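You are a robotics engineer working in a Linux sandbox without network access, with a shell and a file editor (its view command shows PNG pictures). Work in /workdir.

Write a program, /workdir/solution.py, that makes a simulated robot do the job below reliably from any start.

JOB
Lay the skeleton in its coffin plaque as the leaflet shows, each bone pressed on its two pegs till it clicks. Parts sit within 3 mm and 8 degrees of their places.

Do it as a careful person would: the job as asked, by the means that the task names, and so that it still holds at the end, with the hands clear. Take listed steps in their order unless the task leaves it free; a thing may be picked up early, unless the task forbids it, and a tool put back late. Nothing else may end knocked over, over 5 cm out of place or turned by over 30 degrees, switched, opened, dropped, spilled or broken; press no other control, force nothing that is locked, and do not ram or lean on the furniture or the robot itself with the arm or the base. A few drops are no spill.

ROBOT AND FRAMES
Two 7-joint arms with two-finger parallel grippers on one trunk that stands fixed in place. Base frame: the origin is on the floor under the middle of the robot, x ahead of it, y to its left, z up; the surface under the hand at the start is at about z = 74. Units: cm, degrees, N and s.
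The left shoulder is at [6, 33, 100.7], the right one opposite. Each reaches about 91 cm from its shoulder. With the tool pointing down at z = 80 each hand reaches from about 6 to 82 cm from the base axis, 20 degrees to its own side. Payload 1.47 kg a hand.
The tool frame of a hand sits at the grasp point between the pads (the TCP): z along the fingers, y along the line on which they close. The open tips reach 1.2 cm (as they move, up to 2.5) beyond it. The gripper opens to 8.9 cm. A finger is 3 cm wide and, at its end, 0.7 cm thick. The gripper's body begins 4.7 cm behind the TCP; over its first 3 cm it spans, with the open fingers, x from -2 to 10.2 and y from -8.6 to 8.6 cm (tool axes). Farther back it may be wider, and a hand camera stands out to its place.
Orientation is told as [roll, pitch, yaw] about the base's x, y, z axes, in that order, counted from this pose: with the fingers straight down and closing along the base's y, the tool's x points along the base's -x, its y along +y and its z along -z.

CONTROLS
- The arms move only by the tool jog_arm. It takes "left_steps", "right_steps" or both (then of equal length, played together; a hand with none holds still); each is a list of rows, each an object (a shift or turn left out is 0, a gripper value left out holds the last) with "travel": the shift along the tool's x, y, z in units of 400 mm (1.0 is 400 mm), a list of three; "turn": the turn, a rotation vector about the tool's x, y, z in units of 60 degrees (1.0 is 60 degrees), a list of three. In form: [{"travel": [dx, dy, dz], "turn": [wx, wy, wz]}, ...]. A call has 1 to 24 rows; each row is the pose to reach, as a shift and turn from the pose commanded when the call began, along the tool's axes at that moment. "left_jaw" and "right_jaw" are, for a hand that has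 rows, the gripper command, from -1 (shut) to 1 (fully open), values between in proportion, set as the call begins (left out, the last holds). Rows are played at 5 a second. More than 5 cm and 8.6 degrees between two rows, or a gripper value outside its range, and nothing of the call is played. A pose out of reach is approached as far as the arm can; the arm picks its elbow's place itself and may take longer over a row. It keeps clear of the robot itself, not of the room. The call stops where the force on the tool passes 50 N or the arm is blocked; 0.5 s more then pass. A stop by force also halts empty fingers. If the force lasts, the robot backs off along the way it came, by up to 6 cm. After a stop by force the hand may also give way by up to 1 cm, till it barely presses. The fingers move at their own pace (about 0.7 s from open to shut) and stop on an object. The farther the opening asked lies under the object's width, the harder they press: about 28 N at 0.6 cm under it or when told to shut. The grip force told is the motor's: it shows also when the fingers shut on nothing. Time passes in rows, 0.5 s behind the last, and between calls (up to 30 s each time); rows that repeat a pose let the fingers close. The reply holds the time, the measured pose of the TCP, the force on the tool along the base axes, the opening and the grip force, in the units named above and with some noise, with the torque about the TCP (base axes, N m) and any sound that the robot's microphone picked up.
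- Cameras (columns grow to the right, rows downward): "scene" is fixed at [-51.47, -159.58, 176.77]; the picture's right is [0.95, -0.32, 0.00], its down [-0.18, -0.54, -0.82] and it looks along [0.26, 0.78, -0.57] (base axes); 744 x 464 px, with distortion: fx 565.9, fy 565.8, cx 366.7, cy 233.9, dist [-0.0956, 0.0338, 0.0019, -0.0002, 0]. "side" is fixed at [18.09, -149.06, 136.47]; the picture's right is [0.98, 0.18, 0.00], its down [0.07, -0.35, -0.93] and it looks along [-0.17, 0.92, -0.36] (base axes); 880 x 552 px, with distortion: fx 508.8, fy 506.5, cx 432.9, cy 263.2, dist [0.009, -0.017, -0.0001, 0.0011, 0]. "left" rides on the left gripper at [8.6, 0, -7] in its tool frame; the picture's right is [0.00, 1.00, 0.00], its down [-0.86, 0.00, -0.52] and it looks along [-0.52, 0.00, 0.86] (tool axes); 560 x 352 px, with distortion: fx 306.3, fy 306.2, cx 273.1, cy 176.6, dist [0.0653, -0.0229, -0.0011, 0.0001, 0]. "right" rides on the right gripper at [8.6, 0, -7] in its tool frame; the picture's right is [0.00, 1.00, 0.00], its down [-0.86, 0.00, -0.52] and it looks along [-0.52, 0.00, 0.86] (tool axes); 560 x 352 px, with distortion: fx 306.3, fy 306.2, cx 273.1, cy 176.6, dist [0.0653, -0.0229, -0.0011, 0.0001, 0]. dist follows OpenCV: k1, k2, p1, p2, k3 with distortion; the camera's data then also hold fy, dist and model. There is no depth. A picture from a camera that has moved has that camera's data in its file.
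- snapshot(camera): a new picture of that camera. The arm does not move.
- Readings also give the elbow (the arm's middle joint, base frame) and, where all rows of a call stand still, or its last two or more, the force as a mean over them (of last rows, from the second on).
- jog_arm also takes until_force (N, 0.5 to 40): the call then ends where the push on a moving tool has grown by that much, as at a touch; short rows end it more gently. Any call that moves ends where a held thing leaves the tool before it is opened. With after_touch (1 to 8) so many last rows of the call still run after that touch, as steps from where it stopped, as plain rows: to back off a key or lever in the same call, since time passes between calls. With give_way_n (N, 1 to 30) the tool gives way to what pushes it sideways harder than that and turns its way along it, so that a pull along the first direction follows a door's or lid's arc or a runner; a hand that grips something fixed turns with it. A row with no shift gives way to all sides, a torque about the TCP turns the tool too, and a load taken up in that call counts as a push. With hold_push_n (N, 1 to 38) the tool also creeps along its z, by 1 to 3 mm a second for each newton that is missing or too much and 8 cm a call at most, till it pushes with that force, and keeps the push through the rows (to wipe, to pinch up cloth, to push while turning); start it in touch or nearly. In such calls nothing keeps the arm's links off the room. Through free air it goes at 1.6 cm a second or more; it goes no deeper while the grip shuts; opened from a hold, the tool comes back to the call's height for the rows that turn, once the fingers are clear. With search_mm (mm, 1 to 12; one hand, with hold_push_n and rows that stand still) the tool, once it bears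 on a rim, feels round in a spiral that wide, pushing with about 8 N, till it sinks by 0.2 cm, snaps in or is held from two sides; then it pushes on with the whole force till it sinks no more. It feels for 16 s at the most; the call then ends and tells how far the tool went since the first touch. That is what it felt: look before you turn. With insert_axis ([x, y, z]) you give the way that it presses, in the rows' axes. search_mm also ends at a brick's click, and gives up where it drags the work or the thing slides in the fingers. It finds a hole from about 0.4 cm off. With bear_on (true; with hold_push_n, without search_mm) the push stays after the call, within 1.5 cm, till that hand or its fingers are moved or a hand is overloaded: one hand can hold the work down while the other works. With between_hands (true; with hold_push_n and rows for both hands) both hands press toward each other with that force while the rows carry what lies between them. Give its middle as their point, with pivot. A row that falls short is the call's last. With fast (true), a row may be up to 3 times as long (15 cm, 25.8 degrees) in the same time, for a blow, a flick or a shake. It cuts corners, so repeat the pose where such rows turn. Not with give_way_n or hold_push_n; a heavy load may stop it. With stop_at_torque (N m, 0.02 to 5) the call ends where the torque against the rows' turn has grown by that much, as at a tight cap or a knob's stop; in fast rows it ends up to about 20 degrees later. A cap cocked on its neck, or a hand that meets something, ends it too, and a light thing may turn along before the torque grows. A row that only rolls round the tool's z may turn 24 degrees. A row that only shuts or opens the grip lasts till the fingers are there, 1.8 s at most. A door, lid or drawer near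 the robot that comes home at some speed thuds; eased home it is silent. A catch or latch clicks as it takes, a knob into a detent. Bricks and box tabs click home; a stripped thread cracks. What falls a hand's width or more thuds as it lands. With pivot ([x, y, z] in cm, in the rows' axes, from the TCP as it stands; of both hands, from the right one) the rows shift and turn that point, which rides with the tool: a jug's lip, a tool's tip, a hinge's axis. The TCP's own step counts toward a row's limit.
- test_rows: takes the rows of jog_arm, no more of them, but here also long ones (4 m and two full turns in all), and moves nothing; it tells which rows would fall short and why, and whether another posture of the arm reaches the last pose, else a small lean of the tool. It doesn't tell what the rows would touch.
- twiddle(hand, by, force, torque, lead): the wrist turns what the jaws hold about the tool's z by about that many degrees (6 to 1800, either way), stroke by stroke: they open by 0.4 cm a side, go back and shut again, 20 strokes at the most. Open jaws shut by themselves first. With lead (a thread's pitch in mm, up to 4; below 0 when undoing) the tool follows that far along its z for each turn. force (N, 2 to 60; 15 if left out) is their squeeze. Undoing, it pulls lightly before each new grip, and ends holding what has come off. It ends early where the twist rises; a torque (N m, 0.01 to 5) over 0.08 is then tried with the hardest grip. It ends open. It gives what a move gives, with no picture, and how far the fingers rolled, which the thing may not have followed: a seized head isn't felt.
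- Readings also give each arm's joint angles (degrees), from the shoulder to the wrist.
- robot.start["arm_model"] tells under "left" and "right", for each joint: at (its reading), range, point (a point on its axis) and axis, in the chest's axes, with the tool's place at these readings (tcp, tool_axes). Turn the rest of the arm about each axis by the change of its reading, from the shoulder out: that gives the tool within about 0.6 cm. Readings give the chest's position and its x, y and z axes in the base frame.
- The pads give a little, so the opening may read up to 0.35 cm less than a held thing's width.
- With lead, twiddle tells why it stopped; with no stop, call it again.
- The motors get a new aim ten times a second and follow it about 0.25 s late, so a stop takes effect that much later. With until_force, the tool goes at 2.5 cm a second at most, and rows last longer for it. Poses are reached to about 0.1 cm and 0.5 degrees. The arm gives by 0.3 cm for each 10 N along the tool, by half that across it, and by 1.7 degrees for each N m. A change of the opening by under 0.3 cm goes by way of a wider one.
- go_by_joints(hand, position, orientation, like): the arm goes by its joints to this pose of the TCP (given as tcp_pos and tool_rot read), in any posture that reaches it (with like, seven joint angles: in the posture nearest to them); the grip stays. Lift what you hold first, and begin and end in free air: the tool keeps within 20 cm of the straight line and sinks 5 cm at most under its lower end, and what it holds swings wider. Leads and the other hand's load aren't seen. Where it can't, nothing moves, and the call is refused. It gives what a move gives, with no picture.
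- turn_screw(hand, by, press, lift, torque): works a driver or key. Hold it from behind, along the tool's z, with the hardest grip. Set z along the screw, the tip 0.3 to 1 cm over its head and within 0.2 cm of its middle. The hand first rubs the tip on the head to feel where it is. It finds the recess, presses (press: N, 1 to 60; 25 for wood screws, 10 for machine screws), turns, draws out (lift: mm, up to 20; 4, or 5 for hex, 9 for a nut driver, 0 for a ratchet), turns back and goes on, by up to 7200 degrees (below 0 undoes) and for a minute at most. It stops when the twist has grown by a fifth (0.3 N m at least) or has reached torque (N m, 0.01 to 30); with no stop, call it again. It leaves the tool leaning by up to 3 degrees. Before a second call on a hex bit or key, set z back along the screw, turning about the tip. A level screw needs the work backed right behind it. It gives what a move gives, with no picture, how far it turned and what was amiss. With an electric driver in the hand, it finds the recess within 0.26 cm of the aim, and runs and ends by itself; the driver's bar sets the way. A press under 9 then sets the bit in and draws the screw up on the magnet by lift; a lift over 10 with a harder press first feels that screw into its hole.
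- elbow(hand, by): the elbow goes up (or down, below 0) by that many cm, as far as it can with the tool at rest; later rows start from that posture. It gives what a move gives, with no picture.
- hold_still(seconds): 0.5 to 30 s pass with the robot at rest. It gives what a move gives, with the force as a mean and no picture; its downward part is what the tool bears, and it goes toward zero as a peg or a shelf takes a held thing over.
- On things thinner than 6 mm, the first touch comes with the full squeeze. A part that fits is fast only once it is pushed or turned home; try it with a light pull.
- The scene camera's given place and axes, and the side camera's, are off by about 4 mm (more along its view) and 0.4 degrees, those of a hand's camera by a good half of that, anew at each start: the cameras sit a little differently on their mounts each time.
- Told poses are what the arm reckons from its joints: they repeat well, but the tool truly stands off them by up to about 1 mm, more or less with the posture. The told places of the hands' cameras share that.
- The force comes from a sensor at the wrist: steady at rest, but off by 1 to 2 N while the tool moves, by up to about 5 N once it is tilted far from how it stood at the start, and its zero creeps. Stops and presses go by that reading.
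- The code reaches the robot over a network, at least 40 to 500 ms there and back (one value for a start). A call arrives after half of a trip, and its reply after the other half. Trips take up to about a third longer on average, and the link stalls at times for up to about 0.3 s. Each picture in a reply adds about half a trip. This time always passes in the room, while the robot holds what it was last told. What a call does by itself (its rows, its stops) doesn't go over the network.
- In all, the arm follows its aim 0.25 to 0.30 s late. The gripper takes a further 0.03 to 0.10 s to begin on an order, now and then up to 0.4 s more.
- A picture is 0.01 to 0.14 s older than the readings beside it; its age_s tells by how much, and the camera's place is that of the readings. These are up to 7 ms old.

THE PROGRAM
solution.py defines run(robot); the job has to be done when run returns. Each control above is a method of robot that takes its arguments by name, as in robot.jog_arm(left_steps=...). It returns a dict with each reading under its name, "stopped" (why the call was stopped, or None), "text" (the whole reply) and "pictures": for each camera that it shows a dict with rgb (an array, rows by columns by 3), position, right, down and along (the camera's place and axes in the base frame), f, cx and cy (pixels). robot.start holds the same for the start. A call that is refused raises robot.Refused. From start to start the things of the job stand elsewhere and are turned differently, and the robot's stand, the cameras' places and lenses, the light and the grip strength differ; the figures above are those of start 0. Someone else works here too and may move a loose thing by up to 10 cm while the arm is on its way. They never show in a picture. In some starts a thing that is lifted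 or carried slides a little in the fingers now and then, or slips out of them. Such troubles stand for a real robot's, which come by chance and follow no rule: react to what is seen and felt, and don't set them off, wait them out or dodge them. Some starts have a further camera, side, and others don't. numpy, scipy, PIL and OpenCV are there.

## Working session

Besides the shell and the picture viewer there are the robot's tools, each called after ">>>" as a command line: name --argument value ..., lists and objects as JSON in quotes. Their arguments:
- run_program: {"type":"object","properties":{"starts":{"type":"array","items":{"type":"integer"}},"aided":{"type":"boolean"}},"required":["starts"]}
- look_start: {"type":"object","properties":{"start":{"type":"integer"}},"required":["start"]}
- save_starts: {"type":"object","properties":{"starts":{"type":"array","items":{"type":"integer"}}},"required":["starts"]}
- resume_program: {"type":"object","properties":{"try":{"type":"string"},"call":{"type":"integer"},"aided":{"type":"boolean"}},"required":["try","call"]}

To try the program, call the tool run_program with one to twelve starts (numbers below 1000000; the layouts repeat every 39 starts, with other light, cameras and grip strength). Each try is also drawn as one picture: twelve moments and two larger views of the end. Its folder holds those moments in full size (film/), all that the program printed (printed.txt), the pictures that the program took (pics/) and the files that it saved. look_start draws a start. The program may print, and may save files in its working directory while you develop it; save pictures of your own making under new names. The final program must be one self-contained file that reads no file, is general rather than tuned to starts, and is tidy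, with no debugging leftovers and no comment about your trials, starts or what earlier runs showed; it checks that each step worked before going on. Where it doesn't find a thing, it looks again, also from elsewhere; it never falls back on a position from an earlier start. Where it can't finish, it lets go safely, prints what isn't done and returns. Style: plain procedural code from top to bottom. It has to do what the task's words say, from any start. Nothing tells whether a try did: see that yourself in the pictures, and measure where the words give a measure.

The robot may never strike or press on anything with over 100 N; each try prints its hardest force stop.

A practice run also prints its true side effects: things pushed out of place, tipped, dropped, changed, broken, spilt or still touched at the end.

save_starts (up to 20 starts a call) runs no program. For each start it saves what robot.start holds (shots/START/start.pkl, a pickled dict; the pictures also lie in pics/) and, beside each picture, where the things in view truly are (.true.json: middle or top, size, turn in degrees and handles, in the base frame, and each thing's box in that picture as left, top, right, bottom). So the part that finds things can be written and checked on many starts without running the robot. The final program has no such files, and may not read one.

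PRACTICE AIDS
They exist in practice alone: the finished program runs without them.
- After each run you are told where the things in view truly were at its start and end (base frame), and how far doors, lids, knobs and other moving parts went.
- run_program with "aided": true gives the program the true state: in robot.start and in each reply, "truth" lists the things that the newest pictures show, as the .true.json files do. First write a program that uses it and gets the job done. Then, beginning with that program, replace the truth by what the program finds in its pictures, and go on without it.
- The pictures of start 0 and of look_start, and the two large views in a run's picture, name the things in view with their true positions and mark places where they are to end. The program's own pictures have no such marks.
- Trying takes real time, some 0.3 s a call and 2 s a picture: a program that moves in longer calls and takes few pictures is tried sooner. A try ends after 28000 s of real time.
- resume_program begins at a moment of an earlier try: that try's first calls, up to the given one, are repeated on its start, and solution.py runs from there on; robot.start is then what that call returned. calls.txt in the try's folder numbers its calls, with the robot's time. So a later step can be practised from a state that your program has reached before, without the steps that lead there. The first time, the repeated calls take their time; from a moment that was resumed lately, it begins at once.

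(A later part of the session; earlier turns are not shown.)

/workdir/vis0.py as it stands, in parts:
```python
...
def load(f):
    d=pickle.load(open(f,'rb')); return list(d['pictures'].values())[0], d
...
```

>>> run_program --starts '[1,2,5]' --aided true

```text
start 1: the program ran to its end; ended at 1049 s after 661 calls; force stops 0; side effects: none; picture: runs/009_start1/film.png
truly, at the start (base frame, cm): coffin plaque middle [64.0, 6.9, 75.0], turned -86.0 degrees; flat skeleton ribcage middle [57.6, -19.4, 74.5], turned -91.0 degrees; flat skeleton skull middle [65.5, -12.2, 74.5], turned -151.0 degrees; flat skeleton pelvis middle [76.6, -16.2, 74.5], turned -87.0 degrees; thigh bone middle [57.1, -6.5, 74.5], turned -96.0 degrees; thigh bone middle [65.5, -24.7, 74.5], turned -15.0 degrees; shin bone middle [38.6, 12.7, 74.5], turned -177.0 degrees; shin bone middle [39.2, 1.1, 74.5], turned -36.0 degrees; flat skeleton foot middle [63.2, 22.3, 74.5], turned -142.0 degrees; flat skeleton foot middle [75.2, -24.9, 74.5], turned 114.0 degrees; upper arm bone middle [58.1, 32.8, 74.5], turned 171.0 degrees; upper arm bone middle [53.2, -13.0, 74.5], turned 92.0 degrees; forearm bone middle [51.4, 29.9, 74.5], turned 28.0 degrees; forearm bone middle [67.1, -6.0, 74.5], turned 44.0 degrees; flat skeleton hand middle [46.3, -14.0, 74.5], turned 109.0 degrees; flat skeleton hand middle [50.5, -23.1, 74.5], turned 88.0 degrees
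truly, at the end (base frame, cm): coffin plaque middle [63.5, 6.9, 75.0], turned -85.0 degrees; flat skeleton ribcage middle [69.0, 7.4, 75.8], turned -85.0 degrees; flat skeleton skull middle [74.1, 7.8, 75.8], turned -85.0 degrees; flat skeleton pelvis middle [64.8, 7.0, 75.8], turned -85.0 degrees; thigh bone middle [60.9, 4.7, 75.8], turned -85.0 degrees; thigh bone middle [60.6, 8.5, 75.8], turned -85.0 degrees; shin bone middle [55.7, 8.1, 75.8], turned 95.0 degrees; shin bone middle [56.0, 4.3, 75.8], turned -86.0 degrees; flat skeleton foot middle [51.9, 7.7, 75.8], turned -84.0 degrees; flat skeleton foot middle [52.3, 4.0, 75.8], turned -85.0 degrees; upper arm bone middle [68.7, 12.7, 75.8], turned -85.0 degrees; upper arm bone middle [69.7, 2.1, 75.8], turned 96.0 degrees; forearm bone middle [65.0, 12.3, 75.8], turned 96.0 degrees; forearm bone middle [66.0, 1.8, 75.8], turned 95.0 degrees; flat skeleton hand middle [62.7, 1.5, 75.8], turned -83.0 degrees; flat skeleton hand middle [42.0, 0.0, 74.5], turned 92.0 degrees
Not laid: hand

start 2: the program ran to its end; ended at 510 s after 287 calls; force stops 0; side effects: none; picture: runs/009_start2/film.png
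truly, at the start (base frame, cm): coffin plaque middle [58.0, -1.4, 75.0], turned -86.0 degrees; flat skeleton ribcage middle [58.6, -17.2, 74.5], turned 169.0 degrees; flat skeleton skull middle [61.0, -33.4, 74.5], turned -89.0 degrees; flat skeleton pelvis middle [68.6, -28.6, 74.5], turned 16.0 degrees; thigh bone middle [36.0, -5.2, 74.5], turned -155.0 degrees; thigh bone middle [39.5, -24.9, 74.5], turned -179.0 degrees; shin bone middle [37.0, 15.3, 74.5], turned -119.0 degrees; shin bone middle [34.5, -13.1, 74.5], turned -166.0 degrees; flat skeleton foot middle [59.4, 15.2, 74.5], turned -155.0 degrees; flat skeleton foot middle [44.3, -14.6, 74.5], turned -1.0 degrees; upper arm bone middle [54.0, 29.0, 74.5], turned 72.0 degrees; upper arm bone middle [71.8, -17.2, 74.5], turned -102.0 degrees; forearm bone middle [65.6, 13.7, 74.5], turned -148.0 degrees; forearm bone middle [66.9, -22.3, 74.5], turned 164.0 degrees; flat skeleton hand middle [59.4, 24.0, 74.5], turned -132.0 degrees; flat skeleton hand middle [71.4, -23.0, 74.5], turned 103.0 degrees
truly, at the end (base frame, cm): coffin plaque middle [58.1, -1.4, 75.0], turned -86.0 degrees; flat skeleton ribcage middle [63.6, -1.0, 75.8], turned -86.0 degrees; flat skeleton skull middle [68.7, -0.6, 75.8], turned -85.0 degrees; flat skeleton pelvis middle [59.4, -1.3, 75.8], turned -86.0 degrees; thigh bone middle [55.5, -3.5, 75.8], turned 94.0 degrees; thigh bone middle [55.2, 0.3, 75.8], turned 95.0 degrees; shin bone middle [50.3, -0.1, 75.8], turned 94.0 degrees; shin bone middle [50.6, -3.9, 75.8], turned 95.0 degrees; flat skeleton foot middle [46.5, -0.4, 75.8], turned -85.0 degrees; flat skeleton foot middle [46.8, -4.2, 75.8], turned -85.0 degrees; upper arm bone middle [63.4, 4.3, 75.8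], turned 95.0 degrees; upper arm bone middle [64.2, -6.3, 75.8], turned -86.0 degrees; forearm bone middle [59.7, 4.0, 75.8], turned -86.0 degrees; forearm bone middle [60.5, -6.5, 75.8], turned 94.0 degrees; flat skeleton hand middle [56.4, 3.8, 75.8], turned -85.0 degrees; flat skeleton hand middle [57.2, -6.8, 75.8], turned -84.0 degrees
All fifteen bones have clicked on their pegs.

start 5: the program ran to its end; ended at 765 s after 331 calls; force stops 0; side effects: none; picture: runs/009_start5/film.png
truly, at the start (base frame, cm): coffin plaque middle [65.3, -4.0, 75.0], turned -91.0 degrees; flat skeleton ribcage middle [40.0, -12.9, 74.5], turned 171.0 degrees; flat skeleton skull middle [69.4, -18.7, 74.5], turned 145.0 degrees; flat skeleton pelvis middle [71.9, -33.4, 74.5], turned -145.0 degrees; thigh bone middle [63.4, 14.7, 74.5], turned 92.0 degrees; thigh bone middle [46.2, -34.4, 74.5], turned -93.0 degrees; shin bone middle [61.6, 8.4, 74.5], turned -97.0 degrees; shin bone middle [63.5, -35.6, 74.5], turned -103.0 degrees; flat skeleton foot middle [53.4, 12.5, 74.5], turned -57.0 degrees; flat skeleton foot middle [55.0, -34.5, 74.5], turned 3.0 degrees; upper arm bone middle [44.5, 17.3, 74.5], turned -54.0 degrees; upper arm bone middle [41.0, -21.6, 74.5], turned -106.0 degrees; forearm bone middle [41.3, -0.9, 74.5], turned -127.0 degrees; forearm bone middle [53.1, -20.3, 74.5], turned 64.0 degrees; flat skeleton hand middle [47.9, -2.4, 74.5], turned -147.0 degrees; flat skeleton hand middle [82.6, -38.4, 74.5], turned 51.0 degrees
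truly, at the end (base frame, cm): coffin plaque middle [65.0, -4.0, 75.0], turned -91.0 degrees; flat skeleton ribcage middle [70.5, -4.1, 75.8], turned -91.0 degrees; flat skeleton skull middle [75.6, -4.2, 75.8], turned -91.0 degrees; flat skeleton pelvis middle [66.3, -4.0, 75.8], turned -91.0 degrees; thigh bone middle [62.2, -2.1, 75.8], turned 89.0 degrees; thigh bone middle [62.1, -5.9, 75.8], turned -91.0 degrees; shin bone middle [57.3, -2.0, 75.8], turned -91.0 degrees; shin bone middle [57.2, -5.8, 75.8], turned -91.0 degrees; flat skeleton foot middle [53.5, -1.9, 75.8], turned -92.0 degrees; flat skeleton foot middle [53.5, -5.7, 75.8], turned -91.0 degrees; upper arm bone middle [70.8, 1.2, 75.8], turned -91.0 degrees; upper arm bone middle [70.6, -9.4, 75.8], turned -91.0 degrees; forearm bone middle [67.1, 1.2, 75.8], turned -91.0 degrees; forearm bone middle [66.9, -9.4, 75.8], turned 89.0 degrees; flat skeleton hand middle [63.8, 1.3, 75.8], turned -91.0 degrees; flat skeleton hand middle [63.6, -9.3, 75.8], turned -92.0 degrees
All fifteen bones have clicked on their pegs.
```

```bash
cd /workdir && ls -l --time-style=full-iso runs/009_start*/{log.txt,v0006.pkl} | awk '{print $7,$9}'; grep -v "close look [a-z]\|touch True" runs/009_start1/log.txt | sed 's/ slot=\[[a-z ]*,/ /' | cut -c1-170 | head -150
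```

```text
09:52:24.701689554 runs/009_start1/log.txt
09:31:04.126741954 runs/009_start1/v0006.pkl
09:41:46.989130800 runs/009_start2/log.txt
09:31:04.117723363 runs/009_start2/v0006.pkl
09:47:03.125728025 runs/009_start5/log.txt
09:31:05.474402154 runs/009_start5/v0006.pkl
#11 posture left [-45.00,-31.90,24.70,139.20,16.30,66.20,-29.10]
#18 edge -32.00
#28 calibrate right [28,16,21,29,27] [-0.1, 0.1, 0.11, 0.09, 0.08, 0.23, 63.95, 6.83, 73.87, -86.34] felt 73.87 res 0.22 0.77
#29 posture right [-55.40,-35.00,32.80,138.60,22.10,68.60,-34.30]
#40 calibrate left [28,20,29,21,25] [0.33, 0.09, 0.4, 0.08, -0.23, -0.06, 64.01, 6.91, 73.97, -86.39] felt 73.98 res 0.14 0.44
#40 bones [[hand,0.97],[hand,0.97],[upper arm,0.72],[skull,0.98],[thigh,0.97],[forearm,0.95],[ribcage,0.95],[thigh,0.92],[foot,0.96],[pelvis,0.96],[shin,0.97],[forearm,0.
#40 PLAN ribcage hand=left turn=0 lean=14 [0,5.50]] cost=6.95 flip=0 [57.56, -19.48] t 83.70
#47 gripped ribcage like 0.95 moved [0.05, 0.08] 0.36 w 4.80 true [[-0.06,0.00,0.03,0,0]]
#50 hover ribcage like 0.96 moved [-0.01, 0.0] 0.05 w 4.80 true [[0.04,-0.04,-0.05,0,0]]
#50 pegs 12 [0.02, 0.01] 0.03 [64.02, 6.92] -86.35
#53 pressed [-0.02, -0.03, 0.04, -0.07, 0.2] [0.20,0.10,0.50] snap 4.80
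#55 PLAN skull hand=left turn=0 lean=14 [0,10.60]] cost=6.21 flip=0 [65.53, -12.3] t 122.40
#62 gripped skull like 0.95 moved [0.03, 0.01] -0.00 w 4.20 true [[0.06,-0.06,-0.07,0,0]]
#65 hover skull like 0.96 moved [-0.0, 0.0] 0.03 w 4.20 true [[-0.00,0.01,0.00,0,0]]
#65 pegs 8 [0.01, 0.02] 0.07 [64.01, 6.91] -86.47
#68 pressed [-0.02, -0.0, 0.04, 0.05, -0.0] [0.30,-0.40,0.40] snap 4.20
#70 PLAN pelvis hand=right turn=0 lean=14 [0,1.29]] cost=9.56 flip=0 [76.58, -16.16] t 147.40
#71 posture left [-14.90,-28.60,-0.40,139.40,1.20,64.20,-15.40]
#79 gripped pelvis like 0.89 moved [0.03, 0.03] 0.16 w 5.39 true [[0.02,0.03,-0.02,1,0]]
#82 hover pelvis like 0.94 moved [0.0, 0.0] -0.06 w 5.39 true [[-0.03,0.04,-0.01,0,0]]
#82 pegs 16 [0.03, 0.03] 0.06 [63.96, 6.85] -86.36
#84 pressed [-0.02, 0.01, 0.23, 0.06, 0.05] [0.00,0.20,0.70] snap 5.39
#86 PLAN thigh hand=right turn=180 lean=10 [1.90,-2.80]] cost=1.19 flip=-180 [57.1, -6.51] t 175.40
#93 gripped thigh like 0.73 moved [-0.04, -0.05] 0.29 w 1.41 true [[-0.01,0.01,0.00,0,0]]
#96 hover thigh like 0.83 moved [0.0, 0.0] -0.33 w 1.41 true [[-0.02,0.06,-0.10,0,0]]
#96 pegs 13 [0.03, 0.01] 0.07 [63.96, 6.87] -86.38
#98 pressed [-0.03, -0.0, 0.23, 0.08, -0.02] [0.40,0.10,0.30] snap 1.41
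#100 PLAN thigh hand=right turn=180 lean=10 [-1.90,-2.80]] cost=3.37 flip=-180 [65.57, -24.78] t 195.30
#107 gripped thigh like 0.62 moved [-0.02, -0.04] -0.04 w 1.36 true [[-0.05,-0.01,-0.03,0,0]]
#110 hover thigh like 0.89 moved [-0.01, -0.01] -0.14 w 1.36 true [[0.04,0.04,0.01,0,0]]
#110 pegs 11 [0.02, 0.01] 0.06 [63.98, 6.85] -86.24
#114 pressed [-0.02, 0.01, 0.19, 0.06, -0.1] [-0.20,-0.30,1.00] snap 1.36
#116 PLAN shin hand=right turn=180 lean=10 [1.90,-7.70]] cost=1.70 flip=-180 [39.21, 1.12] t 218.80
#123 gripped shin like 0.89 moved [-0.02, -0.06] 0.44 w 1.85 true [[-0.02,0.04,0.01,0,0]]
#126 hover shin like 0.92 moved [-0.0, -0.01] 0.36 w 1.85 true [[0.05,0.01,-0.02,-1,0]]
#126 pegs 6 [0.04, 0.06] 0.04 [63.95, 6.89] -86.48
#128 pressed [-0.02, 0.01, 0.22, 0.11, -0.04] [0.40,-0.50,0.50] snap 1.85
#130 PLAN shin hand=right turn=0 lean=10 [-1.90,-7.70]] cost=1.76 flip=0 [38.58, 12.75] t 239.60
#138 gripped shin like 0.81 moved [0.03, 0.0] 0.47 w 1.85 true [[-0.09,0.07,-0.02,-1,0]]
#141 hover shin like 0.94 moved [-0.0, 0.01] -0.27 w 1.85 true [[0.03,0.00,-0.10,0,0]]
#141 pegs 4 [0.07, 0.04] 0.06 [63.92, 6.88] -86.33
#143 pressed [0.06, 0.0, 0.23, -0.13, 0.03] [0.00,-0.20,0.50] snap 1.85
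#145 PLAN foot hand=left turn=0 lean=10 [-1.90,-11.50]] cost=4.83 flip=0 [63.21, 22.29] t 262.70
#146 posture right [-9.40,-28.30,-5.30,138.90,-1.40,64.30,-13.90]
#154 gripped foot like 0.85 moved [0.02, 0.0] 1.77 w 2.00 true [[0.01,-0.03,0.05,0,0]]
#157 hover foot like 0.84 moved [0.0, 0.02] -0.29 w 2.00 true [[0.04,-0.01,0.01,0,1]]
#157 pegs 4 [0.01, 0.0] 0.00 [64.02, 6.92] -86.45
#159 pressed [0.04, -0.04, 0.03, 0.03, -0.15] [-0.10,0.40,0.50] snap 2.00
#161 PLAN foot hand=right turn=180 lean=10 slot=None cost=16.09 [75.24, -24.9] t 290.00
#162 posture left [-4.90,-28.20,-9.20,138.70,-3.40,64.50,-12.10]
#170 gripped foot like 0.85 moved [-0.01, -0.06] -1.16 w 2.00 true [[-0.07,-0.07,-0.02,0,0]]
#176 PLAN foot hand=left turn=0 lean=10 [1.90,-11.50]] cost=4.09 flip=0 [42.0, 0.0] t 316.60
#177 posture right [-139.00,43.50,135.30,137.90,-30.70,72.90,12.80]
#185 gripped foot like 0.75 moved [0.02, -0.02] 0.57 w 2.00 true [[0.03,-0.05,0.06,0,0]]
#188 hover foot like 0.86 moved [-0.0, 0.01] -0.44 w 2.00 true [[0.01,-0.00,0.01,0,1]]
#188 pegs 2 [0.01, 0.01] 0.01 [64.04, 6.88] -86.50
#192 pressed [-0.02, 0.0, 0.0, -0.09, 0.01] [0.30,0.30,0.70] snap 2.00
#194 PLAN upper arm hand=left turn=180 lean=10 [5.30,5.70]] cost=2.24 flip=-180 [53.04, -13.13] t 348.30
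#201 gripped upper arm like 0.88 moved [-0.04, 0.03] -0.35 w 1.87 true [[-0.03,-0.04,0.05,0,0]]
#204 hover upper arm like 0.90 moved [0.0, -0.0] -0.29 w 1.87 true [[0.05,0.00,0.02,0,0]]
#204 pegs 7 [0.03, 0.02] 0.05 [64.05, 6.91] -86.38
#206 pressed [-0.02, -0.02, -0.02, -0.05, 0.08] [0.70,0.50,0.60] snap 1.87
#208 PLAN upper arm hand=left turn=0 lean=10 [-5.30,5.70]] cost=2.30 flip=0 [58.14, 32.85] t 370.90
#215 gripped upper arm like 0.74 moved [0.03, -0.06] 0.49 w 1.87 true [[0.07,-0.12,0.12,0,0]]
#218 hover upper arm like 0.90 moved [-0.01, 0.02] -0.56 w 1.87 true [[0.04,0.01,0.13,0,0]]
#218 pegs 7 [0.04, 0.01] 0.04 [64.04, 6.9] -86.57
#220 pressed [-0.06, 0.02, -0.12, 0.16, 0.02] [-1.00,0.90,-0.30] snap 1.85
#222 PLAN forearm hand=left turn=180 lean=10 [5.30,2.00]] cost=0.78 flip=-180 [67.07, -6.05] t 394.80
#229 gripped forearm like 0.80 moved [-0.05, -0.03] 0.01 w 1.87 true [[0.05,0.04,0.03,1,1]]
#232 hover forearm like 0.88 moved [0.02, -0.01] 0.05 w 1.87 true [[0.04,-0.00,-0.02,0,0]]
#232 pegs 6 [0.03, 0.01] 0.04 [64.05, 6.89] -86.42
#234 pressed [-0.02, 0.03, 0.01, 0.04, 0.11] [0.20,0.80,0.60] snap 1.85
#236 PLAN forearm hand=left turn=0 lean=10 [-5.30,2.00]] cost=2.25 flip=0 [51.41, 29.92] t 416.90
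#243 gripped forearm like 0.81 moved [0.04, 0.02] 0.01 w 1.87 true [[-0.00,0.02,0.04,0,0]]
#246 hover forearm like 0.87 moved [-0.01, -0.0] -0.42 w 1.87 true [[-0.04,0.04,-0.05,1,0]]
#246 pegs 6 [0.02, 0.02] 0.02 [64.04, 6.89] -86.49
#249 pressed [0.02, 0.02, 0.03, 0.04, -0.11] [-0.10,0.60,0.90] snap 1.87
#251 PLAN hand hand=left turn=0 lean=10 [5.30,-1.35]] cost=4.54 flip=0 [46.34, -13.99] t 440.00
#259 gripped hand like 0.87 moved [0.02, 0.0] 0.43 w 2.20 true [[-0.06,-0.04,0.06,0,0]]
#263 hover hand like 0.81 moved [-0.01, 0.04] 0.43 w 2.20 true [[0.04,0.04,0.04,0,0]]
#263 pegs 2 [0.0, 0.0] 0.00 [64.05, 6.87] -86.46
#266 pressed [0.07, -0.0, -0.03, -0.25, -0.15] [0.30,0.50,0.80] snap 2.20
#268 PLAN hand hand=left turn=180 lean=10 slot=None cost=15.16 [50.58, -23.35] t 469.20
#275 gripped hand like 0.93 moved [-0.03, -0.0] -0.25 w 2.20 true [[-0.07,0.02,0.05,1,0]]
#277 NOTE jog_arm [stopped in row 19 (left hand): the held thing left the tool; the commanded pose is now the measured one]
#278 NOTE jog_arm [stopped in row 1 (left hand): the held thing left the tool; the commanded pose is now the measured one]
#278 travel short left 0 [40.21, 0.56, 91.96, -43.48, 25.0] True [43.62, -2.68, 80.07, -126.5, 9.9] stopped in row 1 (left hand): the held thing left the tool; the comman
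#280 PLAN hand hand=left turn=0 lean=10 [-5.30,-1.35]] cost=2.57 flip=0 [42.46, -4.53] t 490.60
#287 gripped hand like 0.84 moved [0.04, -0.01] -0.02 w 2.20 true [[-0.02,-0.11,-0.06,0,180]]
#290 hover hand like 0.81 moved [-0.01, -0.0] 0.21 w 2.20 true [[-0.01,-0.03,0.03,0,180]]
#290 pegs 2 [0.01, 0.01] 0.01 [64.02, 6.86] -86.46
#292 pressed [0.01, -0.01, -0.0, 0.13, 0.14] [-0.10,0.50,0.80]  2.20
#295 hover hand like 0.78 moved [-0.0, -0.0] -0.19 w 2.20 true [[0.06,0.03,0.02,0,180]]
#295 pegs 2 [0.01, 0.01] 0.01 [64.0, 6.87] -86.46
#297 pressed [0.03, -0.0, -0.01, 0.06, -0.06] [0.10,0.60,0.80]  2.20
#300 hover hand like 0.78 moved [0.01, -0.0] 0.94 w 2.20 true [[0.05,-0.04,0.06,0,180]]
#300 pegs 2 [0.0, 0.0] 0.00 [64.0, 6.87] -86.44
#303 pressed [-0.02, 0.01, -0.0, -0.2, 0.04] [0.20,0.70,1.50]  2.20
#306 hover hand like 0.80 moved [0.0, 0.0] -0.19 w 2.20 true [[0.01,0.01,-0.00,-1,180]]
#306 pegs 2 [0.01, 0.0] 0.01 [63.97, 6.88] -86.44
#308 pressed [0.03, -0.03, -0.01, -0.04, -0.06] [0.10,0.50,1.10]  2.20
#314 PLAN hand hand=left turn=0 lean=10 [-5.30,-1.35]] cost=2.34 flip=0 [42.0, 0.0] t 547.40
#321 gripped hand like 0.83 moved [0.03, 0.06] -0.49 w 2.20 true [[0.04,-0.02,0.04,0,180]]
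#324 hover hand like 0.83 moved [-0.01, 0.0] 0.23 w 2.20 true [[0.08,-0.06,-0.06,0,179]]
#324 pegs 2 [0.01, 0.01] 0.01 [63.98, 6.9] -86.44
#326 pressed [0.02, -0.01, 0.03, 0.11, 0.07] [0.00,0.40,1.40]  2.20
#329 hover hand like 0.83 moved [-0.01, -0.0] -1.29 w 2.20 true [[0.04,0.02,0.04,1,180]]
#329 pegs 2 [0.0, 0.0] 0.00 [63.98, 6.87] -86.43
#331 pressed [0.02, 0.01, -0.01, 0.14, -0.13] [0.30,0.80,0.90]  2.20
#334 hover hand like 0.84 moved [-0.0, -0.0] 0.42 w 2.20 true [[0.04,-0.04,-0.04,1,179]]
#334 pegs 2 [0.01, 0.0] 0.01 [64.01, 6.87] -86.43
#336 pressed [0.02, 0.03, 0.04, 0.06, -0.13] [0.40,0.60,0.80]  2.20
#339 hover hand like 0.83 moved [0.0, 0.0] -0.30 w 2.20 true [[0.04,-0.03,0.03,1,180]]
#339 pegs 2 [0.01, 0.01] 0.01 [63.99, 6.86] -86.43
#341 pressed [0.03, 0.04, 0.02, 0.04, 0.07] [0.20,0.50,0.70]  2.20
#347 PLAN hand hand=left turn=0 lean=10 [-5.30,-1.35]] cost=2.34 flip=0 [42.0, 0.0] t 596.00
#354 gripped hand like 0.85 moved [0.03, -0.01] -0.54 w 2.20 true [[0.02,-0.04,0.02,0,180]]
#357 hover hand like 0.85 moved [-0.0, 0.0] 0.34 w 2.20 true [[0.02,0.03,-0.02,0,180]]
#357 pegs 2 [0.01, 0.0] 0.01 [63.99, 6.86] -86.40
#360 pressed [0.03, -0.01, 0.02, -0.05, -0.03] [0.60,0.60,1.00]  2.20
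#363 hover hand like 0.81 moved [-0.01, 0.0] 0.03 w 2.20 true [[0.04,0.03,0.03,-1,180]]
#363 pegs 2 [0.01, 0.01] 0.01 [63.98, 6.86] -86.39
#365 pressed [0.05, 0.01, 0.02, -0.03, -0.13] [0.40,0.50,1.20]  2.20
#368 hover hand like 0.82 moved [0.01, -0.0] 0.31 w 2.20 true [[-0.01,-0.03,0.01,-1,179]]
#368 pegs 2 [0.01, 0.0] 0.00 [63.94, 6.88] -86.37
#371 pressed [0.02, -0.01, 0.03, 0.14, -0.13] [0.30,0.30,1.20]  2.20
#374 hover hand like 0.84 moved [0.0, -0.0] 0.02 w 2.20 true [[0.05,0.01,-0.00,-1,180]]
#374 pegs 2 [0.01, 0.01] 0.01 [63.94, 6.85] -86.34
#376 pressed [0.01, -0.02, 0.01, 0.03, 0.07] [0.40,0.50,1.20]  2.20
#382 PLAN hand hand=left turn=0 lean=10 [-5.30,-1.35]] cost=2.33 flip=0 [42.0, 0.0] t 647.00
#389 gripped hand like 0.84 moved [0.04, 0.09] -0.20 w 2.20 true [[0.05,0.03,0.04,0,180]]
#392 hover hand like 0.85 moved [0.02, -0.0] 1.49 w 2.20 true [[0.06,0.07,0.01,-1,179]]
#392 pegs 2 [0.01, 0.0] 0.00 [63.94, 6.85] -86.31
#394 pressed [0.05, 0.01, -0.02, -0.28, 0.15] [0.20,0.70,1.10]  2.20
#397 hover hand like 0.84 moved [-0.01, 0.0] -0.80 w 2.20 true [[0.09,0.06,0.04,-1,180]]
#397 pegs 2 [0.01, 0.01] 0.01 [63.87, 6.86] -86.30
#399 pressed [0.01, 0.01, -0.04, 0.1, 0.15] [0.00,0.80,1.30]  2.20
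#402 hover hand like 0.86 moved [0.01, -0.0] 0.30 w 2.20 true [[0.06,0.07,0.09,-1,180]]
#402 pegs 2 [0.01, 0.0] 0.00 [63.86, 6.86] -86.27
#404 pressed [0.0, 0.01, -0.02, -0.11, 0.05] [0.00,0.50,1.60]  2.20
#407 hover hand like 0.83 moved [-0.01, 0.01] -0.24 w 2.20 true [[-0.01,0.03,0.01,-1,180]]
#407 pegs 2 [0.0, 0.0] 0.00 [63.86, 6.86] -86.24
#409 pressed [0.01, -0.01, -0.03, -0.09, 0.05] [0.30,0.20,1.40]  2.20
#415 PLAN hand hand=left turn=0 lean=10 [-5.30,-1.35]] cost=2.33 flip=0 [42.0, 0.0] t 695.20
#422 gripped hand like 0.78 moved [0.07, -0.05] 2.31 w 2.20 true [[-0.01,-0.00,0.02,-2,180]]
#425 hover hand like 0.79 moved [-0.04, 0.02] -1.53 w 2.20 true [[0.03,0.02,-0.02,-1,180]]
#425 pegs 2 [0.01, 0.01] 0.01 [63.86, 6.88] -86.22
#428 pressed [0.0, 0.05, 0.02, 0.13, 0.16] [0.00,0.10,1.70]  2.20
#431 hover hand like 0.78 moved [-0.01, -0.01] -1.56 w 2.20 true [[0.04,0.01,-0.04,1,180]]
#431 pegs 2 [0.01, 0.01] 0.01 [63.84, 6.87] -86.21
```

```bash
cd /workdir && sed -n '274,283p' runs/009_start1/trace.txt | cut -c1-250; python3 - <<'E'
import pickle,numpy as np,cv2
R='/workdir/runs/009_start1/'
for n in (275,280,282,287):
    try: d=pickle.load(open(R+'v%04d.pkl'%n,'rb'))
    except Exception as e: print(n,e); continue
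    print(n,[(t['centre'],t['yaw'],t['tilt']) for t in d['truth'] if 'hand' in t['name']])
E
ls runs/009_start1/v02[6-9]*; for s in 2 5; do echo START $s; grep -v "close look [a-z]\|touch True\|pegs [0-9]\|posture" runs/009_start$s/log.txt | sed 's/ slot=\[[a-z ]*,/ /' | cut -c1-200 | awk '/hover/{print} /NOTE|travel|LOST|REFUSED|not|edge|calib|False|None/{print} /pressed/&&!/snap/{print}'; done
```

```text
345 jog_arm t=594.0 l [41.68, -0.04, 77.01] [-0.1, 10.3, -175.1] w=2.2 F=[0.0, 0.4, 1.1] q=[42, 20, 2, 130, -21, 25, 67] stopped in row 12 (left hand): the force on the tool changed by as much as was asked; the commanded pose now lies on the row's li
346 jog_arm t=595.2 l [41.68, -0.04, 77.01] [-0.1, 10.3, -175.1] w=3.17 F=[0.0, 0.3, 0.8] q=[42, 20, 2, 130, -21, 25, 67]  
347 jog_arm t=596.0 l [41.63, 0.07, 80.11] [0.4, 10.3, -175.0] w=3.17 F=[0.2, 0.6, 0.5] q=[41, 15, 4, 131, -18, 28, 65]  
348 jog_arm t=597.3 l [38.73, -0.24, 81.99] [-0.1, 10.2, -176.4] w=3.41 F=[0.0, 0.2, 0.3] q=[42, 10, 5, 134, -17, 31, 66]  
350 jog_arm t=600.3 l [41.72, -0.09, 78.24] [-0.3, 9.8, -175.0] w=3.41 F=[0.2, 0.1, 0.5] q=[41, 18, 3, 130, -19, 27, 66]  
351 jog_arm t=603.7 l [41.78, -0.06, 76.69] [0.4, 10.0, -174.8] w=3.41 F=[0.1, 0.3, 1.1] q=[41, 20, 3, 130, -20, 24, 67] stopped in row 14 (left hand): the force on the tool changed by as much as was asked; the commanded pose now lies on the row's li
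352 jog_arm t=604.5 l [41.69, -0.06, 77.0] [0.0, 10.3, -174.9] w=3.41 F=[0.5, 0.4, 0.5] q=[42, 20, 2, 130, -21, 25, 68]  
353 jog_arm t=605.9 l [41.7, -0.08, 77.02] [-0.3, 9.9, -175.0] w=2.2 F=[0.3, 0.2, 0.8] q=[41, 20, 3, 130, -20, 25, 67]  
355 jog_arm t=607.0 l [41.71, -0.1, 80.16] [0.1, 10.2, -175.0] w=2.2 F=[0.4, -0.4, 0.6] q=[40, 15, 4, 130, -18, 29, 65]  
356 jog_arm t=609.0 l [57.56, 11.78, 80.17] [0.0, 9.9, -176.0] w=2.2 F=[0.3, 0.3, 0.6] q=[22, 25, 2, 116, -10, 31, 36]  
275 [([63.1, 1.5, 75.8], -85.0, 0), ([50.5, -23.1, 74.6], 89.0, 0)]
280 [([63.1, 1.5, 75.8], -85.0, 0), ([42.4, -4.6, 74.5], -30.0, 180)]
282 [([63.1, 1.5, 75.8], -85.0, 0), ([42.4, -4.6, 74.5], -30.0, 180)]
287 [([63.1, 1.5, 75.8], -85.0, 0), ([42.4, -4.6, 74.5], -30.0, 180)]
runs/009_start1/v0263.pkl
runs/009_start1/v0270.pkl
runs/009_start1/v0275.pkl
runs/009_start1/v0280.pkl
runs/009_start1/v0282.pkl
runs/009_start1/v0287.pkl
runs/009_start1/v0290.pkl
runs/009_start1/v0295.pkl
START 2
#18 edge -37.00
#28 calibrate right [8,30,21,29,24] [-0.12, 0.13, -0.29, 0.08, 0.09, 0.17, 58.05, -1.45, 74.01, -85.68] felt 74.02 res 0.10 0.27
#40 calibrate left [8,30,8,28,22,27] [-0.12, -0.17, -0.18, 0.08, 0.1, -0.3, 57.95, -1.45, 74.01, -85.69] felt 74.01 res 0.12 0.40
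#50 hover ribcage like 0.93 moved [-0.0, 0.0] 0.08 w 4.81 true [[0.12,0.04,-0.01,0,0]]
#66 hover skull like 0.88 moved [0.0, 0.0] 0.01 w 4.22 true [[0.02,0.08,-0.04,0,0]]
#85 hover pelvis like 0.92 moved [-0.0, -0.0] 0.19 w 5.40 true [[0.04,0.03,0.05,0,0]]
#99 hover thigh like 0.80 moved [0.01, 0.02] -0.36 w 1.37 true [[0.00,0.06,-0.01,0,1]]
#113 hover thigh like 0.85 moved [-0.01, 0.01] -0.32 w 1.37 true [[0.05,0.03,0.03,0,0]]
#128 hover shin like 0.91 moved [-0.0, 0.01] -0.19 w 1.85 true [[-0.06,0.06,-0.01,1,0]]
#143 hover shin like 0.91 moved [0.0, 0.0] -0.01 w 1.85 true [[-0.01,0.09,-0.00,0,1]]
#157 hover foot like 0.83 moved [0.0, 0.02] -1.32 w 2.00 true [[-0.03,0.13,-0.02,1,0]]
#173 hover foot like 0.86 moved [0.0, -0.0] -0.16 w 2.00 true [[0.07,0.08,0.02,0,1]]
#187 hover upper arm like 0.90 moved [-0.0, 0.0] -0.24 w 1.89 true [[0.02,0.08,-0.06,0,1]]
#204 hover upper arm like 0.82 moved [-0.0, 0.01] 0.60 w 1.85 true [[0.02,0.11,0.00,-1,0]]
#220 hover forearm like 0.86 moved [-0.01, -0.01] -0.43 w 1.85 true [[0.03,0.08,-0.00,-1,0]]
#236 hover forearm like 0.91 moved [-0.0, -0.0] 0.41 w 1.85 true [[0.01,0.06,-0.00,-1,0]]
#250 hover hand like 0.82 moved [0.0, 0.01] -0.25 w 2.18 true [[0.02,0.05,-0.01,0,0]]
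#255 PLAN hand hand=right turn=90 lean=10 slot=None cost=23.01 [71.44, -23.04] t 451.90
#281 hover hand like 0.81 moved [0.0, -0.01] -0.34 w 2.18 true [[-0.01,0.12,0.04,1,0]]
START 5
#18 edge -42.00
#28 calibrate right [28,17,22,29,21] [-0.15, -0.15, 0.16, -0.47, 0.32, -0.24, 65.24, -4.11, 73.81, -91.06] felt 73.88 res 0.34 1.10
#40 calibrate left [28,18,27,19,25] [-0.02, -0.04, 0.46, -0.06, -0.02, -0.04, 65.35, -3.97, 73.99, -90.69] felt 74.02 res 0.12 0.34
#50 hover ribcage like 0.93 moved [-0.01, -0.0] 0.01 w 4.80 true [[-0.01,0.03,-0.03,0,0]]
#67 hover skull like 0.92 moved [-0.0, -0.0] 0.03 w 4.19 true [[-0.04,-0.05,-0.07,0,1]]
#81 hover pelvis like 0.90 moved [0.01, 0.01] -0.01 w 5.41 true [[-0.02,-0.02,-0.08,0,0]]
#95 hover thigh like 0.82 moved [0.0, 0.0] 0.08 w 1.36 true [[-0.01,0.03,-0.10,0,0]]
#111 hover thigh like 0.89 moved [-0.0, 0.02] 0.06 w 1.36 true [[-0.01,-0.02,0.01,0,0]]
#126 hover shin like 0.92 moved [-0.01, 0.0] -0.14 w 1.84 true [[-0.01,-0.01,-0.08,0,0]]
#142 hover shin like 0.91 moved [0.0, -0.01] -0.45 w 1.84 true [[-0.03,-0.02,-0.02,0,0]]
#156 hover foot like 0.85 moved [0.01, 0.03] -1.10 w 2.00 true [[-0.09,0.07,-0.02,1,0]]
#182 close look: not there foot [53.45, 12.55, 75.12] [[foot,0.88]]
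#192 hover foot like 0.87 moved [-0.0, -0.0] 0.57 w 2.00 true [[0.02,-0.03,-0.06,0,0]]
#206 hover upper arm like 0.89 moved [0.01, -0.01] -0.18 w 1.89 true [[0.01,-0.08,-0.07,0,0]]
#222 hover upper arm like 0.86 moved [0.0, -0.03] 0.16 w 1.89 true [[-0.05,0.06,0.17,0,0]]
#236 hover forearm like 0.87 moved [0.01, -0.0] -0.51 w 1.84 true [[-0.02,0.09,0.14,1,1]]
#278 hover forearm like 0.85 moved [0.01, -0.01] -0.10 w 1.89 true [[-0.07,0.01,0.11,0,1]]
#295 hover hand like 0.87 moved [-0.01, 0.0] 0.50 w 2.21 true [[-0.07,0.00,0.07,-1,1]]
#299 PLAN hand hand=right turn=270 lean=28 slot=None cost=38.15 [82.46, -38.62] t 696.60
#300 travel short right 0 [80.28, -41.23, 82.03, 50.29, 28.0] True [80.16, -41.34, 82.05, 50.15, 28.1] None [-172.80,-65.40,137.40,56.20,70.50,68.30,-90.10]
#325 hover hand like 0.82 moved [0.0, 0.03] 0.00 w 2.21 true [[-0.02,0.02,-0.02,0,0]]
```

```bash
cd /workdir && grep -n "^27[4-9]\|^28[0-2]" runs/009_start1/trace.txt | cut -c1-250; python3 - <<'E'
import pickle,numpy as np,cv2
R='/workdir/runs/009_start1/'
ims=[]
for n in (270,275,263,282,287,290):
    d=pickle.load(open(R+'v%04d.pkl'%n,'rb')); im=d['picture']['rgb'][:,:,::-1][::-1,::-1]
    im=(255*(im/255.)**0.6).astype(np.uint8)[70:210,210:360] if n not in (270,282) else (255*(im/255.)**0.8).astype(np.uint8)[120:260,210:360]
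    im=cv2.resize(im,None,fx=3,fy=3,interpolation=cv2.INTER_CUBIC); cv2.putText(im,str(n),(5,15),0,0.5,(0,255,0),1); ims.append(im)
cv2.imwrite('/workdir/v/held.png',np.vstack([np.hstack(ims[i:i+3]) for i in (0,3)]))
E
grep -n "PLAN\|close\|NOTE\|gripped\|touch" runs/009_start5/log.txt | sed -n '30,62p' | cut -c1-170
```

```text
217:274 jog_arm t=479.3 l [51.37, -23.1, 76.95] [-0.1, 10.0, 178.6] w=2.2 F=[0.5, 0.7, 0.4] q=[52, 61, 3, 58, -13, 56, 58]  
218:276 jog_arm t=481.1 l [51.41, -23.13, 80.05] [0.4, 10.1, 178.7] w=2.2 F=[0.2, 0.5, 0.6] q=[51, 58, 3, 58, -12, 58, 58]  
219:277 jog_arm t=486.4 l [43.63, -2.69, 80.09] [-0.1, 9.9, 53.5] w=0.0 F=[0.2, 0.5, 0.5] q=[-2, 30, 44, 117, -16, 41, -76] stopped in row 19 (left hand): the held thing left the tool; the commanded pose is now the measured one 
220:278 jog_arm t=487.2 l [43.62, -2.68, 80.07] [0.0, 9.9, 53.5] w=0.0 F=[0.1, 0.2, 0.3] q=[-2, 30, 44, 117, -16, 41, -76] stopped in row 1 (left hand): the held thing left the tool; the commanded pose is now the measured one 
221:279 jog_arm t=490.6 l [40.19, 0.56, 92.0] [0.0, 25.1, 136.4] w=0.0 F=[0.3, 0.5, 0.2] q=[-10, -15, 56, 144, 31, 22, -23]  
222:281 jog_arm t=497.4 l [44.18, -1.63, 81.94] [0.1, 10.0, 59.9] w=3.41 F=[0.3, 0.2, 0.4] q=[-4, 27, 46, 119, -14, 41, -72]  
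60:#148 close look foot 0.92 [54.89, -34.56] 2.81 was [54.78, -34.66]
61:#150 touch True 74.07
62:#153 gripped foot like 0.55 moved [-0.03, 0.05] -0.58 w 2.00 true [[0.13,0.01,-0.02,-1,0]]
67:#180 PLAN foot hand=left turn=0 lean=10 slot=[foot,[-1.90,-11.50]] cost=1.45 flip=0 [53.45, 12.55] t 406.60
68:#182 close look: not there foot [53.45, 12.55, 75.12] [[foot,0.88]]
69:#182 PLAN foot hand=left turn=0 lean=10 slot=[foot,[-1.90,-11.50]] cost=1.03 flip=0 [46.08, 5.68] t 425.60
70:#184 close look foot 0.88 [46.09, 5.69] -73.82 was [46.08, 5.68]
71:#186 touch True 74.03
72:#189 gripped foot like 0.82 moved [0.02, 0.11] -1.05 w 2.00 true [[0.01,-0.02,0.02,0,1]]
76:#196 PLAN upper arm hand=left turn=180 lean=10 slot=[upper arm,[-5.30,5.70]] cost=3.05 flip=-180 [44.56, 17.41] t 451.30
77:#198 close look upper arm 0.86 [44.56, 17.35] 126.67 was [44.56, 17.41]
78:#200 touch True 74.04
79:#203 gripped upper arm like 0.89 moved [-0.0, -0.03] -0.49 w 1.89 true [[-0.01,-0.06,0.01,0,0]]
83:#210 PLAN upper arm hand=right turn=180 lean=10 slot=[upper arm,[5.30,5.70]] cost=6.17 flip=-180 [40.92, -21.5] t 475.90
85:#214 close look upper arm 0.91 [41.0, -21.61] 74.26 was [40.92, -21.5]
86:#216 touch True 74.00
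87:#219 gripped upper arm like 0.86 moved [0.05, -0.08] -0.03 w 1.89 true [[0.01,0.11,0.05,0,1]]
91:#226 PLAN forearm hand=right turn=180 lean=10 slot=[forearm,[-5.30,2.00]] cost=2.56 flip=-180 [41.33, -0.81] t 509.60
92:#228 close look forearm 0.93 [41.31, -0.9] 52.75 was [41.33, -0.81]
93:#230 touch True 73.95
94:#233 gripped forearm like 0.84 moved [0.05, -0.04] 0.78 w 1.84 true [[-0.06,0.09,0.10,-1,0]]
100:#268 PLAN forearm hand=right turn=180 lean=10 slot=[forearm,[5.30,2.00]] cost=1.74 flip=-180 [53.02, -20.26] t 625.10
101:#270 close look forearm 0.93 [53.09, -20.39] 63.85 was [53.02, -20.26]
102:#272 touch True 73.95
103:#275 gripped forearm like 0.64 moved [0.04, -0.03] 0.21 w 1.89 true [[0.05,0.13,0.10,0,0]]
107:#285 PLAN hand hand=right turn=0 lean=10 slot=[hand,[-5.30,-1.35]] cost=7.59 flip=0 [47.9, -2.31] t 670.90
108:#287 close look hand 0.96 [47.86, -2.4] -147.48 was [47.9, -2.31]
109:#289 touch True 73.94
110:#292 gripped hand like 0.85 moved [-0.05, 0.12] -0.36 w 2.21 true [[-0.03,0.10,0.11,0,0]]
114:#299 PLAN hand hand=right turn=270 lean=28 slot=None cost=38.15 [82.46, -38.62] t 696.60
117:#304 close look hand 0.87 [82.57, -38.49] 50.44 was [82.46, -38.62]
118:#306 touch True 74.12
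119:#309 gripped hand like 0.78 moved [0.07, -0.0] -0.25 w 2.85 true [[-0.03,0.07,-0.07,1,0]]
```

View /workdir/v/held.png

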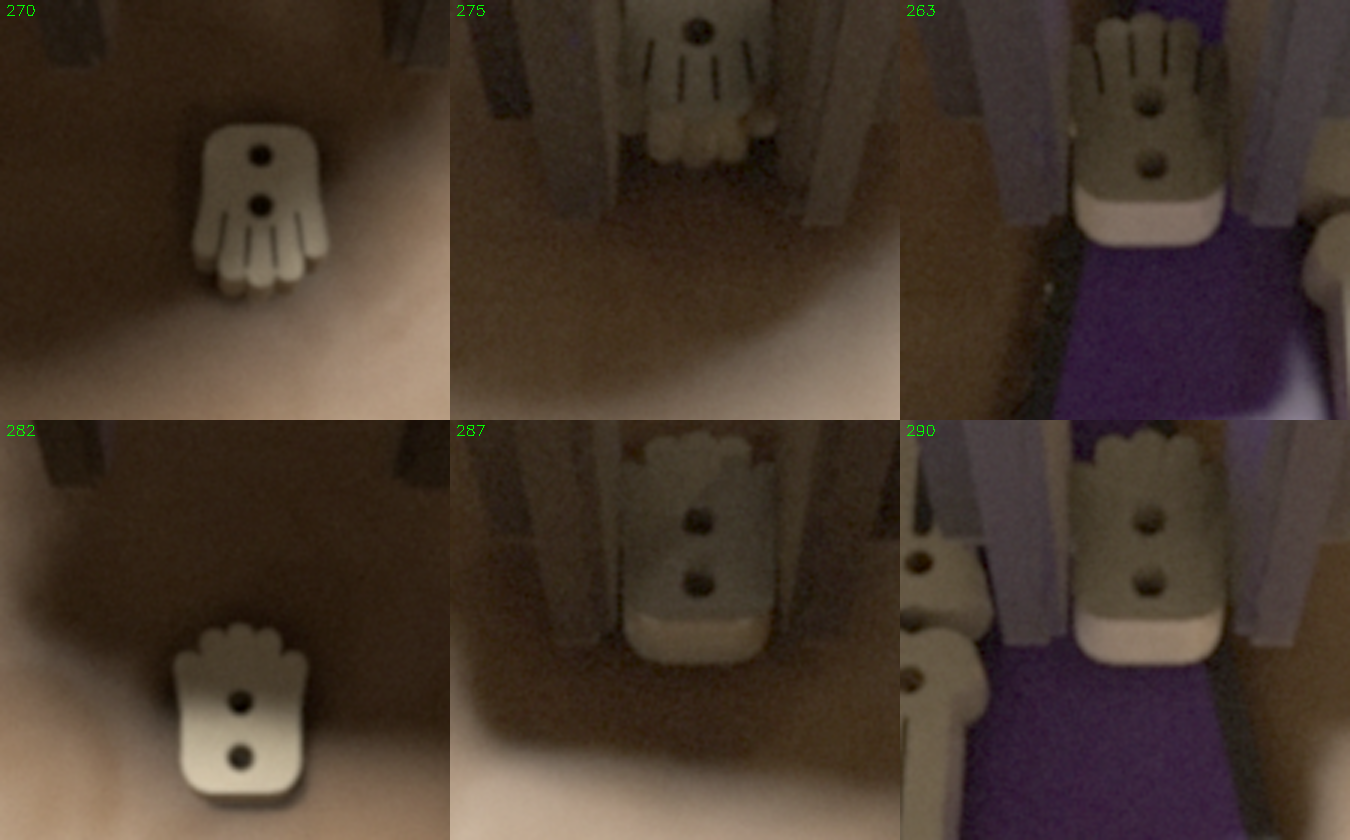

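```bash
cd /workdir && grep -h -A1 "go_by" runs/009_start5/trace.txt | sed 's/F=\[[^]]*\]//' | cut -c1-150 | head -40; grep "bones" runs/009_start5/log.txt; python3 - <<'E'
import cv2,numpy as np
cv2.imwrite('/workdir/v/e.png',cv2.resize(np.vstack([cv2.imread(f'/workdir/runs/009_start{s}/leaflets.png') for s in (1,2,5)]),None,fx=2,fy=2))
E
```

```text
2 go_by_joints t=6.4 l [40.02, 41.98, 100.0] [0.1, 5.0, -179.9] w=8.88  q=[-40, -30, 20, 139, 13, 66, -26]  
3 jog_arm t=7.8 r [39.99, -41.98, 100.03] [0.3, 0.2, -0.1] w=8.88  q=[54, -46, -52, 132, -35, 82, -162]  
4 go_by_joints t=11.6 r [40.0, -41.98, 100.01] [-0.1, 5.1, -180.0] w=8.88  q=[-40, -30, 21, 139, 14, 66, -27]  
5 jog_arm t=14.9 l [41.07, 13.01, 95.29] [0.1, 11.9, 179.8] w=0.0  q=[-28, -34, 55, 140, 29, 53, 8]  
--
12 go_by_joints t=25.5 l [40.06, 41.97, 99.99] [-0.1, 5.0, -179.8] w=0.0  q=[-40, -30, 21, 139, 13, 66, -26]  
13 jog_arm t=27.8 r [41.2, -20.96, 95.31] [0.2, 12.0, 179.9] w=0.0  q=[-27, -37, 44, 147, 28, 52, -2]  
--
30 go_by_joints t=75.4 r [40.03, -42.01, 100.03] [0.0, 4.9, 179.9] w=0.0  q=[-40, -30, 21, 139, 13, 66, -27]  
31 jog_arm t=79.9 l [63.57, -1.68, 86.07] [-0.2, 11.9, 92.5] w=0.0  q=[1, 48, 40, 77, -22, 57, -48]  
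--
57 go_by_joints t=149.5 l [40.01, 41.99, 99.98] [-0.1, 5.0, 179.9] w=5.6  q=[-40, -30, 21, 139, 13, 66, -27]  
58 jog_arm t=154.3 r [69.9, -17.94, 80.84] [0.2, 13.9, 55.2] w=5.44  q=[3, 63, 30, 49, -34, 86, 152]  
--
101 go_by_joints t=239.8 r [39.99, -42.01, 100.03] [0.1, 5.0, -179.9] w=2.16  q=[-40, -30, 21, 139, 14, 66, -27]  
102 jog_arm t=242.9 l [60.05, 14.68, 81.93] [0.1, 10.0, -177.6] w=3.07  q=[-16, 30, 38, 112, -36, 39, 46]  
--
132 go_by_joints t=297.2 l [39.97, 41.93, 100.0] [-0.1, 5.2, 180.0] w=2.69  q=[-39, -30, 20, 139, 13, 65, -26]  
133 jog_arm t=299.9 r [59.89, -34.91, 81.81] [-0.1, 10.1, 167.2] w=3.17  q=[-31, 22, 30, 121, -24, 32, 29]  
--
168 go_by_joints t=376.7 r [40.0, -42.01, 100.03] [-0.2, 5.1, -179.8] w=0.0  q=[-40, -30, 21, 139, 14, 66, -27]  
169 jog_arm t=379.4 l [41.02, 12.97, 95.29] [-0.1, 11.8, 179.8] w=0.0  q=[-28, -34, 56, 140, 29, 53, 8]  
--
212 go_by_joints t=484.4 l [40.04, 41.99, 99.96] [0.1, 5.0, 180.0] w=2.69  q=[-40, -30, 21, 139, 14, 66, -27]  
213 jog_arm t=487.1 r [37.63, -20.55, 81.84] [0.0, 9.9, 164.1] w=3.07  q=[-32, -24, 63, 160, 31, 28, 20]  
--
248 go_by_joints t=564.3 r [40.0, -41.96, 99.98] [0.1, 4.9, -180.0] w=0.0  q=[-40, -30, 21, 139, 13, 66, -27]  
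249 jog_arm t=567.0 l [41.04, 12.88, 95.32] [0.2, 12.0, -180.0] w=0.0  q=[-28, -34, 56, 140, 29, 53, 8]  
--
262 go_by_joints t=617.9 l [40.06, 42.02, 100.01] [0.0, 5.2, 179.9] w=0.0  q=[-41, -30, 21, 139, 14, 66, -27]  
263 jog_arm t=620.0 r [45.0, -25.5, 95.23] [-0.2, 12.2, 158.9] w=0.0  q=[-38, -31, 48, 142, 22, 50, 16]  
--
302 go_by_joints t=705.5 r [40.04, -42.04, 100.02] [-0.2, 5.1, -179.9] w=3.97  q=[-40, -30, 21, 139, 14, 66, -27]  
303 jog_arm t=708.8 r [80.2, -41.35, 81.96] [0.1, 27.8, -130.1] w=3.97  q=[-28, 61, 29, 60, 0, 50, -66]  
--
331 go_by_joints t=764.6 r [39.98, -42.01, 100.01] [-0.1, 5.0, -179.8] w=2.96  q=[-40, -30, 21, 139, 14, 66, -27]  
#40 bones [[thigh,0.95],[upper arm,0.90],[ribcage,0.80],[pelvis,0.96],[shin,0.95],[skull,0.93],[foot,0.91],[hand,0.94],[forearm,0.96],[hand,0.95],[upper arm,0.91],[thigh,0.96],[shin,0.95]]
```

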